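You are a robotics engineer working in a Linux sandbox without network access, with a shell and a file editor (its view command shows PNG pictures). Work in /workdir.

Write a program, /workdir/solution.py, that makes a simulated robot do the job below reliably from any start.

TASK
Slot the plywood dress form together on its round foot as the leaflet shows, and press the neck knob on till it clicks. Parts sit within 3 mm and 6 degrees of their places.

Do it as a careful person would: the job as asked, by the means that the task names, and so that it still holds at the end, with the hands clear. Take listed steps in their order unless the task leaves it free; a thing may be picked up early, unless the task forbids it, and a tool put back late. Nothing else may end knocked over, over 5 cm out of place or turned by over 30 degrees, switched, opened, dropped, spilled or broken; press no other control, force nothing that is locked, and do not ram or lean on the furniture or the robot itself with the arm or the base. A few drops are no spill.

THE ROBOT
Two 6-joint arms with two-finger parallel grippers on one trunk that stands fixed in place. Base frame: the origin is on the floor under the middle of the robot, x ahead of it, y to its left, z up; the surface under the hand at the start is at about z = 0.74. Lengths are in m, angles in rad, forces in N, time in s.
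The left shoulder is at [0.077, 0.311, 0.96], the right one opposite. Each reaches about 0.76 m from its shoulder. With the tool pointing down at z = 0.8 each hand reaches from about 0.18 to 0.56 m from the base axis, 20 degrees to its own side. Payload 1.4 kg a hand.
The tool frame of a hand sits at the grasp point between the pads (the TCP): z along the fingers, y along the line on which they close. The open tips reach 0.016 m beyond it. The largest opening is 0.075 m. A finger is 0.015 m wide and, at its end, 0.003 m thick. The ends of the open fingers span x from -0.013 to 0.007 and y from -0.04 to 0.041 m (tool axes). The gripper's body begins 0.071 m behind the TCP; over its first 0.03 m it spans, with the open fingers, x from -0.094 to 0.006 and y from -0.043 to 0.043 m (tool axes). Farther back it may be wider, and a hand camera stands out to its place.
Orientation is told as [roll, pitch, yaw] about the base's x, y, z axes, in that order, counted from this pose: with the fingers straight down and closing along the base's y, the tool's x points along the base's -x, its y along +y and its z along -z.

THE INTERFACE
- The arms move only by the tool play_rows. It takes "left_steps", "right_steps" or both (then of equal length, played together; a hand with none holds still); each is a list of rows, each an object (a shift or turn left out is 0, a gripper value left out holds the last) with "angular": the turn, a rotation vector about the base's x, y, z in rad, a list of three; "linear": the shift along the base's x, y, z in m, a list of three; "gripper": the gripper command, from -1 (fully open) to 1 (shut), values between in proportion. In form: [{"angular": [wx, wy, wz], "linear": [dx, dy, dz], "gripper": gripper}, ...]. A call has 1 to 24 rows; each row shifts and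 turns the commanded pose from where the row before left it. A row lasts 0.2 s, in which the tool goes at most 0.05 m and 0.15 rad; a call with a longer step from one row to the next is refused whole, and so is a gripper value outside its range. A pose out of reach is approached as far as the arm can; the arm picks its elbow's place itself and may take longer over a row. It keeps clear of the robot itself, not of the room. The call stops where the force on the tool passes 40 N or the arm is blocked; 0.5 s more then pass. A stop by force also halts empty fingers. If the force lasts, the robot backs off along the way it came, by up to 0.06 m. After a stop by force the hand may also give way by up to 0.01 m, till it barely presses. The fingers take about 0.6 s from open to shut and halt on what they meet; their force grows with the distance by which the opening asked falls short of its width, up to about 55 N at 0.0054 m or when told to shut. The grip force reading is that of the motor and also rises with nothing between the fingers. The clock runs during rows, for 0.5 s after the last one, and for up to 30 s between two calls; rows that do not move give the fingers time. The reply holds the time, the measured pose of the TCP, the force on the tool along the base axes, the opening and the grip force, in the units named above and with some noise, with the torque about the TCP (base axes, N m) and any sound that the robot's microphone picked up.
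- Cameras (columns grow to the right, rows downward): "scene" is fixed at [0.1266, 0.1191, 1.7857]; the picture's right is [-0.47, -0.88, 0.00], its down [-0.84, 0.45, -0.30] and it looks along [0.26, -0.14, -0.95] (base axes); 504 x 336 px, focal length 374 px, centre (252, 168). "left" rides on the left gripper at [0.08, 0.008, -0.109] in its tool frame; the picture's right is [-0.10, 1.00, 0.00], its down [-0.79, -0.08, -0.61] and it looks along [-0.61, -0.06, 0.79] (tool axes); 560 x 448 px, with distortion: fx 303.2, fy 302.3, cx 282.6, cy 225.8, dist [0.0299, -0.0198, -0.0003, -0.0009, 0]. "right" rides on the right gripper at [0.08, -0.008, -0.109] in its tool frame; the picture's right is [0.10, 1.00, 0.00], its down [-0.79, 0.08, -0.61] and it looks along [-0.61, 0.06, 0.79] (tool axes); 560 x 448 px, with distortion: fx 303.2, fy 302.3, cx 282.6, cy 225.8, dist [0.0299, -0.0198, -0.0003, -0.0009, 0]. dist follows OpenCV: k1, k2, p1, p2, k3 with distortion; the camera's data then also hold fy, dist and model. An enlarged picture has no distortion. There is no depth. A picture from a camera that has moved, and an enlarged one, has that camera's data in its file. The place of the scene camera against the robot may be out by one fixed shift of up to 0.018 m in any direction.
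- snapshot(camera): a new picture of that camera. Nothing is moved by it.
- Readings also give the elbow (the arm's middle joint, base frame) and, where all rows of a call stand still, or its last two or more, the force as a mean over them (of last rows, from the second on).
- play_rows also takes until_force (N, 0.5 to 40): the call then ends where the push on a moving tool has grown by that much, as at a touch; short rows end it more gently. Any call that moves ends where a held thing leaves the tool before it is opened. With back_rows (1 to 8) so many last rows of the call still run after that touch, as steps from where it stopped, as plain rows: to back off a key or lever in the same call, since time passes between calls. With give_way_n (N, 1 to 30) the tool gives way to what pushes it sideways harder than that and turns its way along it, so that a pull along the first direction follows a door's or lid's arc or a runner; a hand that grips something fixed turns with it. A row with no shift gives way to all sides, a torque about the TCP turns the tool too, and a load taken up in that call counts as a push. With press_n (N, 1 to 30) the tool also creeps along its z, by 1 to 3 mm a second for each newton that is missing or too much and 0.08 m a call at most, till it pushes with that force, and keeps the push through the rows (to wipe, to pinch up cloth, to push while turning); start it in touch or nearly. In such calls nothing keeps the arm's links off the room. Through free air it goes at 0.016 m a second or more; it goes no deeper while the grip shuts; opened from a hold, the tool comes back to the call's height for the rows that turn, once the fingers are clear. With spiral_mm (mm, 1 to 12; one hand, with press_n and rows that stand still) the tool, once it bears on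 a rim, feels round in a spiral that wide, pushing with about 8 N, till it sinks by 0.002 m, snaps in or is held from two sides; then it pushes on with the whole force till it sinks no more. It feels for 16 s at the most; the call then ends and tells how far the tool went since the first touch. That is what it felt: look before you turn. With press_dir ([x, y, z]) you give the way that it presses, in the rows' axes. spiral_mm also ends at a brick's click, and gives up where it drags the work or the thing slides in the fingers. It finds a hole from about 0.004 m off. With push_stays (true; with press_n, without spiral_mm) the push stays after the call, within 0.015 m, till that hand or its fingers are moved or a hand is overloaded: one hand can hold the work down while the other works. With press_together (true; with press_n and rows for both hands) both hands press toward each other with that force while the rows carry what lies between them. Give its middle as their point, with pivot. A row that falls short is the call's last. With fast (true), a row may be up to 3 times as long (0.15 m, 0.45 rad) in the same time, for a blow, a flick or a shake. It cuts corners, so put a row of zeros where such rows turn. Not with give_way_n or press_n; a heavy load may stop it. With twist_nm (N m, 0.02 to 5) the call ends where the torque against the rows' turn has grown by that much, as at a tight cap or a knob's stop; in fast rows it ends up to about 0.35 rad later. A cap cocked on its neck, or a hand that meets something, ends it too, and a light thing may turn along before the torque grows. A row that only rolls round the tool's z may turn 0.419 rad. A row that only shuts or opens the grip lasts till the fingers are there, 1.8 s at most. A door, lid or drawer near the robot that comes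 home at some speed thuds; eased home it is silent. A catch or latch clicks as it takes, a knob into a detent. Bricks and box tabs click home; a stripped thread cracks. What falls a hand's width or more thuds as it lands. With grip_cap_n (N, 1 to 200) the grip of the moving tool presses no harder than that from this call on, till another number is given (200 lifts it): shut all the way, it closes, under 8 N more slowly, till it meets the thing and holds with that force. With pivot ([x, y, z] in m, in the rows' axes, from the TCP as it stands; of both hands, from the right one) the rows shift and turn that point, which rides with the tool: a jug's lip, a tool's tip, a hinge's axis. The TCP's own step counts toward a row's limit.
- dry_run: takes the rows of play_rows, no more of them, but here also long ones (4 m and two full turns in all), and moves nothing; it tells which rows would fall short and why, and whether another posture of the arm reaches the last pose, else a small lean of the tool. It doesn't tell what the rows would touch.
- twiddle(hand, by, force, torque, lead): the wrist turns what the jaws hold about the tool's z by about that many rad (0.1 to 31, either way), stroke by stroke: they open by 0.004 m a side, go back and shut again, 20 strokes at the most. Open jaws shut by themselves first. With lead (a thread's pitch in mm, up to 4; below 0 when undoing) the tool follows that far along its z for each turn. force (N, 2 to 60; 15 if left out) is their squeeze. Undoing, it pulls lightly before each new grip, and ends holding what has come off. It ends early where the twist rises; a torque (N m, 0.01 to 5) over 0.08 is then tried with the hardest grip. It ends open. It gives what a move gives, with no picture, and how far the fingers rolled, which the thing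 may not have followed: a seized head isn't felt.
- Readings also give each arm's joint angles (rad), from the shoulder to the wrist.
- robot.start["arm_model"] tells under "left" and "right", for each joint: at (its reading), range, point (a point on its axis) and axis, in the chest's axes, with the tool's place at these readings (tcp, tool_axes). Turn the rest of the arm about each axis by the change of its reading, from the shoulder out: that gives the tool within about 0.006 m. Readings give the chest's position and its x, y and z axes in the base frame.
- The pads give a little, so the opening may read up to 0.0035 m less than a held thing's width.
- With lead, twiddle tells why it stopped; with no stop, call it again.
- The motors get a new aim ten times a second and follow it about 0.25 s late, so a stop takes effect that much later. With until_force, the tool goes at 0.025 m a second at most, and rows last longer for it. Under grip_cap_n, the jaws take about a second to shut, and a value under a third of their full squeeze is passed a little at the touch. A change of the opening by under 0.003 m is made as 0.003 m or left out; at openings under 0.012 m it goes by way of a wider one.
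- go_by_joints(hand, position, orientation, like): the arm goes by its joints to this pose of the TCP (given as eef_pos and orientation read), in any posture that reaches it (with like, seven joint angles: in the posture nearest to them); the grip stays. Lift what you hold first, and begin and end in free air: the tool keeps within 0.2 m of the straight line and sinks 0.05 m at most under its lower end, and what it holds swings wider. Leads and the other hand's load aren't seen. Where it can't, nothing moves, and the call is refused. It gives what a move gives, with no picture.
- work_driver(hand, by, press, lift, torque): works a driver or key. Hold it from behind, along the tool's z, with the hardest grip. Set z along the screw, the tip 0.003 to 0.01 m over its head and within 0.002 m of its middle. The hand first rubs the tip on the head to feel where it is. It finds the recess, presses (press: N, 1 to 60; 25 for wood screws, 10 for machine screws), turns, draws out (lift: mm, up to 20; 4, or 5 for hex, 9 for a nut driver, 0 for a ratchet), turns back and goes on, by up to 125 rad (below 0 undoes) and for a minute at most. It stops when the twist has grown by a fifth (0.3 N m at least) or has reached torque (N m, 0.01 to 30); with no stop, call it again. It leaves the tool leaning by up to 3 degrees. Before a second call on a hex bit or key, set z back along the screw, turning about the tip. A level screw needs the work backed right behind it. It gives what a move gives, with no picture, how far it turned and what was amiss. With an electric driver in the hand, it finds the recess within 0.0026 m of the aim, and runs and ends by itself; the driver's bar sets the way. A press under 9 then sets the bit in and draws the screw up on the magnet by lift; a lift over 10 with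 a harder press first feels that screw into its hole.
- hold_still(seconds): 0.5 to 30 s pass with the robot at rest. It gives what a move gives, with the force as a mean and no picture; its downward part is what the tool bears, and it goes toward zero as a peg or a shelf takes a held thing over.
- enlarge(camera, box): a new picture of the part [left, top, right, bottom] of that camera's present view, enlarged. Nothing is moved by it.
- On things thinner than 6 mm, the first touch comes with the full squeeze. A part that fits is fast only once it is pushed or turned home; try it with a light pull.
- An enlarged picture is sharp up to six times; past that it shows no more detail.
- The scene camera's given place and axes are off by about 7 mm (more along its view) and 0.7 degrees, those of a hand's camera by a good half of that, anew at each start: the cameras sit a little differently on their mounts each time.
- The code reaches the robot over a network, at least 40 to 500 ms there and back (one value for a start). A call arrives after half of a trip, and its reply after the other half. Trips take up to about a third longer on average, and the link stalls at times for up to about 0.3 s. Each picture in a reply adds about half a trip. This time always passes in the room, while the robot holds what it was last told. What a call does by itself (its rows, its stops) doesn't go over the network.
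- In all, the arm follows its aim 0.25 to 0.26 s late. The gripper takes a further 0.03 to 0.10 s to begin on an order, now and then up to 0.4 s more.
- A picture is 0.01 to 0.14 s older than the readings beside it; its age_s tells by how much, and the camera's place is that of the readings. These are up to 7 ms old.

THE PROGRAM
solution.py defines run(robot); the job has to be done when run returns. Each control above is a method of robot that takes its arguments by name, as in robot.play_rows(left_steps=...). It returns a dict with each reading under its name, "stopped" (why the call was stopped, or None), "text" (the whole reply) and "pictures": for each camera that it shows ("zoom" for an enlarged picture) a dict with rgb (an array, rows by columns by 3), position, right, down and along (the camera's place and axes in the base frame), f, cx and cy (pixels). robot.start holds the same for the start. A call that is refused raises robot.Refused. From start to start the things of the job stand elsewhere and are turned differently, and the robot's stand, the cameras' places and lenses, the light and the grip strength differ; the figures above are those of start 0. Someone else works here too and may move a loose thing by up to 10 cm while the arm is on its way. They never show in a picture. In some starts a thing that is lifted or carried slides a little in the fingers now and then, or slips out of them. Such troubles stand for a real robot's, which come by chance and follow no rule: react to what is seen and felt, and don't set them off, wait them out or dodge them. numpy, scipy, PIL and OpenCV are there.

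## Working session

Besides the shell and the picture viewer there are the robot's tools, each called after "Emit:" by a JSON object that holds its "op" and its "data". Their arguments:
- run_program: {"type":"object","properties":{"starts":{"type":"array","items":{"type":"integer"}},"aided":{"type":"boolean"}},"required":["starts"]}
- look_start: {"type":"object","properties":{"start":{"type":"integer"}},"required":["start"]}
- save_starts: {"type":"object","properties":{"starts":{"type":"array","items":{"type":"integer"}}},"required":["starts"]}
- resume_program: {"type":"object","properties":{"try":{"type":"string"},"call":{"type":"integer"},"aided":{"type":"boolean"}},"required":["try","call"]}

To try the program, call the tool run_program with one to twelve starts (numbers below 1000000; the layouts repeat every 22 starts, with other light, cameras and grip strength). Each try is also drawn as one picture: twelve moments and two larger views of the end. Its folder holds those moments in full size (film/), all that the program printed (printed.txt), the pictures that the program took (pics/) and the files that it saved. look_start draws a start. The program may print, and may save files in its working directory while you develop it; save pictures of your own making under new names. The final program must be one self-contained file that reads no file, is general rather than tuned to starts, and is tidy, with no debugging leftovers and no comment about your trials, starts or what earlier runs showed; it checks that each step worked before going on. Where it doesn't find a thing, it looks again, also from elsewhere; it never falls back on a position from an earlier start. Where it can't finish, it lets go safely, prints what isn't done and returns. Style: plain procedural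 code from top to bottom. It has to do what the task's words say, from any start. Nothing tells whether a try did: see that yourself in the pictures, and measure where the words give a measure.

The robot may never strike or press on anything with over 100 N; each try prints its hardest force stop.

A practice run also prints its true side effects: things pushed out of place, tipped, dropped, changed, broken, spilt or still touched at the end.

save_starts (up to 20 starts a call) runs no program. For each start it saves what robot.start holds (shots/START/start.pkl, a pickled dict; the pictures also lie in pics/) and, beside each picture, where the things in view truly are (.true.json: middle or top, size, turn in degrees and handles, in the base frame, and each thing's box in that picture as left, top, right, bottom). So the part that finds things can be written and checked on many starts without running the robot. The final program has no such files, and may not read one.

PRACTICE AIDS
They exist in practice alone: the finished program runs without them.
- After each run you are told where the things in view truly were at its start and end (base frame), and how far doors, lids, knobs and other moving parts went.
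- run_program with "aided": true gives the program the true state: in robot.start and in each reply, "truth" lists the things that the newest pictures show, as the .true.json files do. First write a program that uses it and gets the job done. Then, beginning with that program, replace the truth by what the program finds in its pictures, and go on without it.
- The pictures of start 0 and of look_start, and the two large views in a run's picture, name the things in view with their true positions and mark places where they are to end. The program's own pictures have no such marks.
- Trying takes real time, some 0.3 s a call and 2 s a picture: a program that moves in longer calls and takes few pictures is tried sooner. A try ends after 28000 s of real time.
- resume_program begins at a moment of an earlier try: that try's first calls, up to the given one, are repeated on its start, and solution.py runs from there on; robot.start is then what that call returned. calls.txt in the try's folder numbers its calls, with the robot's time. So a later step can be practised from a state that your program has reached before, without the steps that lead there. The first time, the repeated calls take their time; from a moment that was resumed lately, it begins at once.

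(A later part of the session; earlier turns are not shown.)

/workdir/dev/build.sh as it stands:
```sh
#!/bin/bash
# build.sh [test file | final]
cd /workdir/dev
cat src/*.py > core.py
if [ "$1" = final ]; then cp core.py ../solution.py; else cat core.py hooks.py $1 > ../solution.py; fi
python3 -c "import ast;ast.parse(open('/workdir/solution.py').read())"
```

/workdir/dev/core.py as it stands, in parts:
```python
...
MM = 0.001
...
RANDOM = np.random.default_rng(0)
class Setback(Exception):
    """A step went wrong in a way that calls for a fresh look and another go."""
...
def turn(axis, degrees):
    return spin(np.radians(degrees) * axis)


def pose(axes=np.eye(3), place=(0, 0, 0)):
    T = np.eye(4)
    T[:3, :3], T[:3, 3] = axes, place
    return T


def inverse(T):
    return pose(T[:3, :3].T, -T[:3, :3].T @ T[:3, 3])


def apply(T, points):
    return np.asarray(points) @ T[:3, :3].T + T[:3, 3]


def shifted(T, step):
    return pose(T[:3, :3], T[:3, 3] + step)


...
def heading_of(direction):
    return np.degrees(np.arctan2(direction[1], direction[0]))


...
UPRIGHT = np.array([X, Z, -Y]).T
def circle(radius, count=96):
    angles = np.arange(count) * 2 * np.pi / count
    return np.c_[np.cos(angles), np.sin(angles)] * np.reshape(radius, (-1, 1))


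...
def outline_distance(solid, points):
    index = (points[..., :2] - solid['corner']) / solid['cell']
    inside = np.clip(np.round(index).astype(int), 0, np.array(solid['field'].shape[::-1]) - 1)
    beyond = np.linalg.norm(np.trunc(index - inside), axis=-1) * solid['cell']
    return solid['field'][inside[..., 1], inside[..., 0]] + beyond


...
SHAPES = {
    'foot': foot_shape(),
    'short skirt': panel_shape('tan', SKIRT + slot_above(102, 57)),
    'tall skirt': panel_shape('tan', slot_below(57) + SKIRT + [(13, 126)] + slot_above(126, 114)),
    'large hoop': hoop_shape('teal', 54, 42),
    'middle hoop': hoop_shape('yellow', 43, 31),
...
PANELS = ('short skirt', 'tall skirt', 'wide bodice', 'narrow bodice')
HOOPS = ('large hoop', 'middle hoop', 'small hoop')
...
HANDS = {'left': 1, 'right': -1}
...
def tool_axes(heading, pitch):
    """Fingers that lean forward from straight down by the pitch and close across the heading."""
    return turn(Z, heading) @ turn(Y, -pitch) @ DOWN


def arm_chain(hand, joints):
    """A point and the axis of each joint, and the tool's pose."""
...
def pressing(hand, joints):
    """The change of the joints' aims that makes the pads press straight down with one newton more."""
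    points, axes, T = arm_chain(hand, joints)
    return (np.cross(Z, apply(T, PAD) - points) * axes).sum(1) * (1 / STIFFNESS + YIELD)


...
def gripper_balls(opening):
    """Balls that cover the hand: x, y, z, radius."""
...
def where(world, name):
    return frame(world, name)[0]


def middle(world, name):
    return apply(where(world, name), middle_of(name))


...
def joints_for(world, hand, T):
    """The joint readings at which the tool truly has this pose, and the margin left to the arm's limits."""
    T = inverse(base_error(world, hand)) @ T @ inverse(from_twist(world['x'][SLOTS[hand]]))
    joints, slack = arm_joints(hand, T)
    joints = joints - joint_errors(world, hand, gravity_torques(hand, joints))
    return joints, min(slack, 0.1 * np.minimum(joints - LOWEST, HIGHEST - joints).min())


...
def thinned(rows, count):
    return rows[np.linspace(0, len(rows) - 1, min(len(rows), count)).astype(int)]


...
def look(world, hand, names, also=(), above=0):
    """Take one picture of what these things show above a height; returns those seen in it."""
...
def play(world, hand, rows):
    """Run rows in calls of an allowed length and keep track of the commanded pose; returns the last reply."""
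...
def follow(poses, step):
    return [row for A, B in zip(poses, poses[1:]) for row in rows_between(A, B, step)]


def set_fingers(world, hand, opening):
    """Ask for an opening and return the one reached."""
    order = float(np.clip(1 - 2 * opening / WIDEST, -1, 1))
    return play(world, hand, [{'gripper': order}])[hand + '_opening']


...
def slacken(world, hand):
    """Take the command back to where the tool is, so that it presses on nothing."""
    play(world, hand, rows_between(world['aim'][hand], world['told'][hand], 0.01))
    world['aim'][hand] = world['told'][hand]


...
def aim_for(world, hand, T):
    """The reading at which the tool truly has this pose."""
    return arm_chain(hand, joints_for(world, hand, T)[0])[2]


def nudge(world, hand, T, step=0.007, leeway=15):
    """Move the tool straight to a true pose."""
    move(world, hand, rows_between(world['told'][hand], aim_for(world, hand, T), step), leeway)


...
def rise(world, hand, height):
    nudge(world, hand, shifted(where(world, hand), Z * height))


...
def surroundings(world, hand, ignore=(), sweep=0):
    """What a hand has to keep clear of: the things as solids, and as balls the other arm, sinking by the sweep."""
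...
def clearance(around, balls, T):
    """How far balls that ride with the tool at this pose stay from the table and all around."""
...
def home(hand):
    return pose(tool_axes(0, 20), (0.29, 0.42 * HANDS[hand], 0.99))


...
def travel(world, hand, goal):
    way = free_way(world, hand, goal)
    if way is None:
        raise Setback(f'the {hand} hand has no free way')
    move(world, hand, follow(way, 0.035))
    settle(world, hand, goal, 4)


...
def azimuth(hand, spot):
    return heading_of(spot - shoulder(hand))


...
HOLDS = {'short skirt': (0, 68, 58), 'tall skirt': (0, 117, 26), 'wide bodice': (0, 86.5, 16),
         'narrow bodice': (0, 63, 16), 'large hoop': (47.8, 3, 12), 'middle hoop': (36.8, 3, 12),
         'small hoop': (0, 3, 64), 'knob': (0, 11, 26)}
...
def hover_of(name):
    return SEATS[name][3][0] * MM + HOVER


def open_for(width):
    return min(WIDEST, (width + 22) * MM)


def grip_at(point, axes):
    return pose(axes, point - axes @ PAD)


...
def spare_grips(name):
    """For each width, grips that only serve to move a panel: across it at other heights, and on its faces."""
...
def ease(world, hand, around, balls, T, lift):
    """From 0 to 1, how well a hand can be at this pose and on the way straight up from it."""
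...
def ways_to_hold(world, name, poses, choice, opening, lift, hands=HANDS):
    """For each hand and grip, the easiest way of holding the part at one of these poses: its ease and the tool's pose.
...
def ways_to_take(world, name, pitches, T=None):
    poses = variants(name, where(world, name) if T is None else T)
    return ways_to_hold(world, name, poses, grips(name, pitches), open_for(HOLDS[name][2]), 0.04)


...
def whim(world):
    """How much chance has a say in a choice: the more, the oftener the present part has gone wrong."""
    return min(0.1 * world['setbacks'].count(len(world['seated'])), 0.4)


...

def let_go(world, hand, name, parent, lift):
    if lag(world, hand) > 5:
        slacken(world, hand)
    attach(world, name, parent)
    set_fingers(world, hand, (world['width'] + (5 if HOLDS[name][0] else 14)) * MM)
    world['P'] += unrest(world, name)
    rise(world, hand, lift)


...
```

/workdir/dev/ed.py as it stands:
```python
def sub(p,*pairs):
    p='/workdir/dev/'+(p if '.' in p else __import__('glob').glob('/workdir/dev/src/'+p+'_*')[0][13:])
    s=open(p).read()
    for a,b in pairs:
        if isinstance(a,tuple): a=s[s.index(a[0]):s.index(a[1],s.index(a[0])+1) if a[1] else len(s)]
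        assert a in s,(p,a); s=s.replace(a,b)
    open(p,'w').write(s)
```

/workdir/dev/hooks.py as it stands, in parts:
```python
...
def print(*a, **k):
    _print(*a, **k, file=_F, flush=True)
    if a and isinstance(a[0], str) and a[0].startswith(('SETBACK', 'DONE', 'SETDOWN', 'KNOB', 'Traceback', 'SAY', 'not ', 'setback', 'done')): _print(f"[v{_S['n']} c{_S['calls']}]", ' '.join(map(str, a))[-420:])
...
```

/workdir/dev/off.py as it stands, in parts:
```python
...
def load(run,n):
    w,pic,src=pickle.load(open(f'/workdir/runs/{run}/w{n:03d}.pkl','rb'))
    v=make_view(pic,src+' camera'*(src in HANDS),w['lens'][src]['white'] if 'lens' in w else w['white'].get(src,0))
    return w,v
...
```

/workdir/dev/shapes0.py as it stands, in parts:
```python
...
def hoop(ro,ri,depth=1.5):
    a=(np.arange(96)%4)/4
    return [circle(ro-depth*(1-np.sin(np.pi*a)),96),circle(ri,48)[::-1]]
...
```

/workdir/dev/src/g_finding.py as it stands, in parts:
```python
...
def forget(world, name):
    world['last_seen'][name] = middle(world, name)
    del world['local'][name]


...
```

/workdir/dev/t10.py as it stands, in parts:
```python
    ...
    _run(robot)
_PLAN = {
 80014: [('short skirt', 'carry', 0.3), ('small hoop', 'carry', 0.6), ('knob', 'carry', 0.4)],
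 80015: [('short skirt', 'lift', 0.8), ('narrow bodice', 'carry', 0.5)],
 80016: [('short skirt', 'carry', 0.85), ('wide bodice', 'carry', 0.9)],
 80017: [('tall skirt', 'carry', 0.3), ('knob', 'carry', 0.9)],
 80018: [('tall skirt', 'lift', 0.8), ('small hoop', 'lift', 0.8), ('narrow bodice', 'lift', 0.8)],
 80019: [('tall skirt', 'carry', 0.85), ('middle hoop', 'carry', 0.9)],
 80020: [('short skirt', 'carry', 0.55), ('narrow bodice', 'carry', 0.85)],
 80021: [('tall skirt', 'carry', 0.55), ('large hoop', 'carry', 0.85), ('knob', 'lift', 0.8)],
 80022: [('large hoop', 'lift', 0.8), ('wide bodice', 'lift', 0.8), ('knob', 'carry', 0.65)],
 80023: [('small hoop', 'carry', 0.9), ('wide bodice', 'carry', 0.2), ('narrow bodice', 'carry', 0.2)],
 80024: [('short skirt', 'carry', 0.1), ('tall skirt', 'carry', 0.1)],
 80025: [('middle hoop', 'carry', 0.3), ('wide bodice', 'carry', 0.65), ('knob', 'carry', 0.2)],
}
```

View /tmp/m1.png

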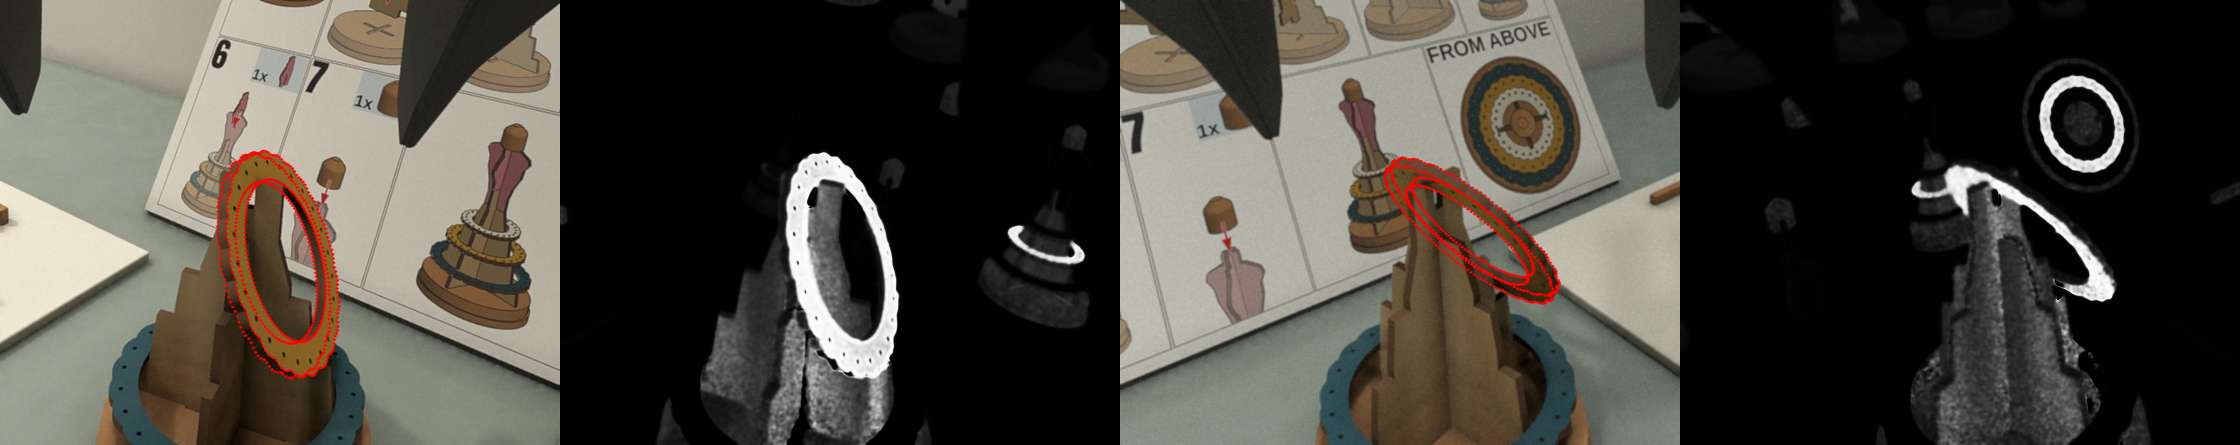

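```bash
cd /workdir/dev; python3 - <<'E'
from ed import sub
sub('g',
("""    slants = [np.eye(3)] + [turn(Z, angle) @ turn(X, 22) for angle in range(0, 360, 60) if name in HOOPS]
    guesses = [(seat @ pose(slant, Z * height), 2 + 5 * (height > 0), 2 + 6 * (height > 0), False)
               for seat in seats for slant in slants for height in np.arange(0, hover_of(name), 0.015)]
""","""    guesses = [(shifted(seat, Z * height), 2 + 5 * (height > 0), 2 + 6 * (height > 0), False)
               for seat in seats for height in np.arange(0, hover_of(name), 0.015)]
"""),
("grid + axis, 0.004)[:10]","grid + axis, 0.004)[:16]"))
sub('h',
("'short skirt': ((6, 44), (93, 32)), 'tall skirt': ((6, 44), (68, 58)),","'short skirt': ((3, 44), (89, 38)), 'tall skirt': ((3, 44), (66, 58)),"),
(('def grips(name, pitches)','def spare_grips'),'''def grips(name, pitches):
    """Poses of the tool in a part's frame, by pitch and side; the fingers close across the part's axis.

    Flatter fingers take the short skirt lower, so that they still meet the straight stretch of its edges.
    """
    radius, height, _ = HOLDS[name]
    heights = (height, height - 6 * (name == 'short skirt'))
    return {(pitch, side): grip_at((X * side + Z * np.interp(pitch, (45, 90), heights)) * MM, tool_axes(90, pitch))
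            for pitch in pitches for side in {radius, -radius}}


'''),
("""    The fingers must pass between the blocks under a hoop; only upright ones hold a flat skirt by its slanted edges.
""","""    The fingers must pass between the blocks under a hoop.
"""),
("    flattest = -0.95 if name == 'short skirt' and abs(poses[0][2, 1]) > 0.98 else 0.3\n",""),
("< flattest and","< 0.3 and"),
('''def ways_to_seat(''','''def ways_to_move(world, name, T):
    """By width, hand and grip, all ways of picking up a part that lies at this pose, the spare grips marked down."""
    found = {(HOLDS[name][2], *way): each for way, each in ways_to_take(world, name, range(-145, 146, 5), T).items()}
    for width, choice in spare_grips(name).items() if name in PANELS else ():
        ways = ways_to_hold(world, name, [T], choice, open_for(width), 0.04)
        found.update({(width, *way): (mark - 0.4, tool) for way, (mark, tool) in ways.items()})
    return found


def ways_to_seat('''))
sub('i',
('def best_turn(', '''def ways_to_touch(world, name):
    """For each hand, poses in which the shut fingertips rest on the broadest place of a fallen panel."""
    T, points, tips = where(world, name), SHAPES[name]['skin'][:, :3], gripper_balls(0)[:, :3]
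    broadest = points[np.argmin(outline_distance(SHAPES[name]['solids'][0], points @ UPRIGHT))]
    spot = apply(T, broadest * [1, 0, 1]) + Z * 2 * MM
    for hand in HANDS:
        for axes in (tool_axes(azimuth(hand, spot) + aside, pitch) for aside in (-30, 0, 30) for pitch in (5, 20, 35)):
            yield hand, pose(axes, spot - axes @ tips[np.argmin(tips @ axes[2])] * [1, 0, 1])


def best_drag(world, name):
    """The hand, its pose and the shift by which a fallen panel is best dragged to where a grip reaches it."""
    T, balls, options = where(world, name), gripper_balls(0), []
    outline = np.c_[thinned(SHAPES[name]['edges'], 60)[:, :3], np.zeros(60)]
    around, touches = {hand: surroundings(world, hand, [name]) for hand in HANDS}, list(ways_to_touch(world, name))
    for shift in np.c_[np.r_[circle(0.045, 12), circle(0.09, 12)], np.zeros(24)]:
        stages = np.linspace(0 * shift, shift, 4)
        marks = [min(ease(world, hand, around[hand], balls, shifted(tool, stage), 0.04) for stage in stages)
                 for hand, tool in touches]
        hand, tool = touches[np.argmax(marks)]
        if max(marks) > 0.3 and shift[0] < 0.03:
            room = min(clearance(around[hand], outline, shifted(T, stage + Z * 0.004)) for stage in stages[1:])
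            gain = max((mark for mark, _ in ways_to_move(world, name, shifted(T, shift)).values()), default=-0.5)
            options.append((gain - 4 * shift[0] + 300 * min(room, 0) + whim(world) * RANDOM.random(), hand, tool, shift))
    if not options:
        raise Setback(f'there is no way to take the {name}')
    return max(options, key=lambda option: option[0])[1:]


def drag(world, name):
    """Press the shut fingertips on a fallen panel that no grip reaches, and drag it to where one does."""
    hand, tool, shift = best_drag(world, name)
    start = middle(world, name)
    travel(world, hand, shifted(tool, Z * 0.04))
    if name not in look(world, hand, [name]):
        raise Setback(f'the {name} is not where it was')
    tool = shifted(tool, middle(world, name) - start)
    set_fingers(world, hand, 0)
    nudge(world, hand, tool)
    readings = [joints_for(world, hand, shifted(tool, stage))[0] for stage in np.linspace(0 * shift, shift, 6)]
    aims = [arm_chain(hand, joints + 4 * pressing(hand, joints))[2] for joints in readings]
    play(world, hand, follow([world['aim'][hand], *aims], 0.006))
    slacken(world, hand)
    rise(world, hand, 0.05)
    world['local'][name] = shifted(where(world, name), shift)
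    forget(world, name)


def best_turn('''))
sub('j',
(('def pick_to_lay_down','    way = max(taking'),'''def pick_to_lay_down(world, name):
    """Pick a part up with a grip by which it can be laid down better, if need be with a spare one."""
    taking = ways_to_move(world, name, where(world, name))
    if not taking and name in PANELS and name not in world['racked']:
        return drag(world, name)
    if not taking:
        raise Setback(f'there is no way to take the {name}')
'''))
E
./build.sh; cat > d1.py <<'E'
from off import *
for run,n,name in (('035_start80015',22,'short skirt'),('035_start80020',161,'narrow bodice')):
    w,v=load(run,n)
    for h in HANDS: w['told'][h]=aim_for(w,h,home(h))
    T=where(w,name); print(name, middle(w,name)*1000)
    print({k:round(x[0],2) for k,x in ways_to_move(w,name,T).items()})
    for h,tool in list(ways_to_touch(w,name))[:9]:
        p=apply(tool,gripper_balls(0)[:,:3]); print(h,apply(inverse(T),p[p[:,2].argmin()])*1000)
    t=time.time(); h,tool,shift=best_drag(w,name); print(h,tool[:3,3],heading_of(tool[:3,1])-90,np.degrees(np.arccos(-tool[2,2])),shift,time.time()-t)
    print({k:round(x[0],2) for k,x in ways_to_move(w,name,shifted(T,shift)).items()})
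E
python3 d1.py
```

```text
short skirt [514.24 286.26 762.08]
{(58, 'left', (135, 0)): np.float64(0.86), (58, 'left', (140, 0)): np.float64(0.86), (44, 'left', (110, -1)): np.float64(0.05), (44, 'left', (120, -1)): np.float64(0.05), (44, 'left', (130, -1)): np.float64(0.05), (44, 'left', (140, -1)): np.float64(0.05)}
left [ 2.15  1.99 27.85]
left [ 0.27  2.   27.94]
left [-1.71  2.   28.04]
left [-0.81  2.   27.99]
left [-0.92  2.   28.  ]
left [-1.04  2.   28.01]
left [-3.82  2.01 28.15]
left [-2.13  2.   28.06]
left [-0.36  2.   27.97]
left [0.49 0.29 0.78] -1.8046402424753438 19.999999999999993 [-0.09  0.    0.  ] 8.425146579742432
{(58, 'left', (90, 0)): np.float64(0.37), (58, 'left', (95, 0)): np.float64(0.98), (58, 'left', (100, 0)): np.float64(0.99), (58, 'left', (105, 0)): np.float64(0.99), (58, 'left', (110, 0)): np.float64(0.99), (58, 'left', (115, 0)): np.float64(0.99), (58, 'left', (120, 0)): np.float64(0.99), (58, 'left', (125, 0)): np.float64(0.99), (58, 'left', (130, 0)): np.float64(0.99), (58, 'left', (135, 0)): np.float64(0.99), (58, 'left', (140, 0)): np.float64(0.98), (44, 'left', (60, -1)): np.float64(0.02), (44, 'left', (70, -1)): np.float64(0.53), (44, 'left', (80, -1)): np.float64(0.59), (44, 'left', (90, -1)): np.float64(0.6), (44, 'left', (100, -1)): np.float64(0.6), (44, 'left', (110, -1)): np.float64(0.6), (44, 'left', (120, -1)): np.float64(0.59), (44, 'left', (130, -1)): np.float64(0.55), (44, 'left', (140, -1)): np.float64(0.39)}
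narrow bodice [612.95 152.8  744.  ]
{}
left [ 1.76 -2.03 36.1 ]
left [ 0.66 -2.01 38.43]
left [-0.48 -1.99 40.86]
left [ 0.62 -2.01 38.51]
left [ 0.21 -2.   39.39]
left [-0.23 -2.   40.31]
left [-0.7  -1.99 41.31]
left [-0.32 -1.99 40.51]
left [ 0.07 -2.   39.68]
left [0.61 0.14 0.76] -45.754686679774764 35.0 [-0.   -0.09  0.  ] 5.358473062515259
{(16, 'right', (-50, 0)): np.float64(0.38)}
```

```bash
cd /workdir/dev; python3 - <<'E'
from ed import sub
sub('h',
("""    heights = (height, height - 6 * (name == 'short skirt'))
    return {(pitch, side): grip_at((X * side + Z * np.interp(pitch, (45, 90), heights)) * MM, tool_axes(90, pitch))
            for pitch in pitches for side in {radius, -radius}}
""","""    heights = np.interp(list(pitches), (45, 90, 135), (height, height - 6 * (name == 'short skirt'), height))
    return {(pitch, side): grip_at((X * side + Z * level) * MM, tool_axes(90, pitch))
            for pitch, level in zip(pitches, heights) for side in {radius, -radius}}
"""))
sub('hooks.py',("def let_go(world, hand, name, parent, lift):","""_best_drag = best_drag
def best_drag(world, name):
    r = _best_drag(world, name); print('SAY DRAG', name, middle(world, name), r[0], r[2]); return r
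def let_go(world, hand, name, parent, lift):"""))
s=open('t10.py').read()
i=s.index('_PLAN = {')
s=s[:i]+'''_PLAN = {
 80015: [('short skirt', 'lift', 0.8), ('narrow bodice', 'carry', 0.5)],
 80019: [('tall skirt', 'carry', 0.85), ('middle hoop', 'carry', 0.9)],
 80020: [('short skirt', 'carry', 0.55), ('narrow bodice', 'carry', 0.85)],
 80024: [('short skirt', 'carry', 0.1), ('wide bodice', 'carry', 0.75)],
 80026: [('short skirt', 'carry', 0.7), ('large hoop', 'carry', 0.8), ('narrow bodice', 'carry', 0.7)],
 80027: [('short skirt', 'carry', 0.45), ('small hoop', 'carry', 0.8), ('wide bodice', 'carry', 0.5)],
 80028: [('tall skirt', 'carry', 0.7), ('middle hoop', 'carry', 0.82), ('narrow bodice', 'carry', 0.9)],
 80029: [('tall skirt', 'carry', 0.2), ('large hoop', 'carry', 0.92), ('wide bodice', 'carry', 0.82)],
 80030: [('short skirt', 'carry', 0.2), ('large hoop', 'carry', 0.6), ('knob', 'carry', 0.8)],
 80031: [('tall skirt', 'carry', 0.45), ('middle hoop', 'carry', 0.7), ('narrow bodice', 'carry', 0.35)],
 80032: [('short skirt', 'carry', 0.62), ('small hoop', 'carry', 0.72), ('wide bodice', 'carry', 0.35)],
 80033: [('large hoop', 'carry', 0.73), ('middle hoop', 'carry', 0.5), ('narrow bodice', 'carry', 0.6), ('knob', 'carry', 0.55)],
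}
'''
open('t10.py','w').write(s)
E
./build.sh t10.py; python3 -c "print([n%22 for n in range(80026,80034)])"; awk 'length>120' core.py; python3 d1.py | cut -c1-300
```

```text
[12, 13, 14, 15, 16, 17, 18, 19]
            options.append((gain - 4 * shift[0] + 300 * min(room, 0) + whim(world) * RANDOM.random(), hand, tool, shift))
short skirt [514.24 286.26 762.08]
{(58, 'left', (140, 0)): np.float64(0.17), (44, 'left', (110, -1)): np.float64(0.05), (44, 'left', (120, -1)): np.float64(0.05), (44, 'left', (130, -1)): np.float64(0.05), (44, 'left', (140, -1)): np.float64(0.05)}
left [ 2.15  1.99 27.85]
left [ 0.27  2.   27.94]
left [-1.71  2.   28.04]
left [-0.81  2.   27.99]
left [-0.92  2.   28.  ]
left [-1.04  2.   28.01]
left [-3.82  2.01 28.15]
left [-2.13  2.   28.06]
left [-0.36  2.   27.97]
left [0.49 0.29 0.78] -1.8046402424753438 19.999999999999993 [-0.09  0.    0.  ] 8.041364431381226
{(58, 'left', (90, 0)): np.float64(0.37), (58, 'left', (95, 0)): np.float64(0.97), (58, 'left', (100, 0)): np.float64(0.99), (58, 'left', (105, 0)): np.float64(0.99), (58, 'left', (110, 0)): np.float64(0.98), (58, 'left', (115, 0)): np.float64(0.98), (58, 'left', (120, 0)): np.float64(0.98), (58, 'l
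narrow bodice [612.95 152.8  744.  ]
{}
left [ 1.76 -2.03 36.1 ]
left [ 0.66 -2.01 38.43]
left [-0.48 -1.99 40.86]
left [ 0.62 -2.01 38.51]
left [ 0.21 -2.   39.39]
left [-0.23 -2.   40.31]
left [-0.7  -1.99 41.31]
left [-0.32 -1.99 40.51]
left [ 0.07 -2.   39.68]
left [0.61 0.14 0.76] -45.754686679774764 35.0 [-0.   -0.09  0.  ] 5.203448534011841
{(16, 'right', (-50, 0)): np.float64(0.38)}
```

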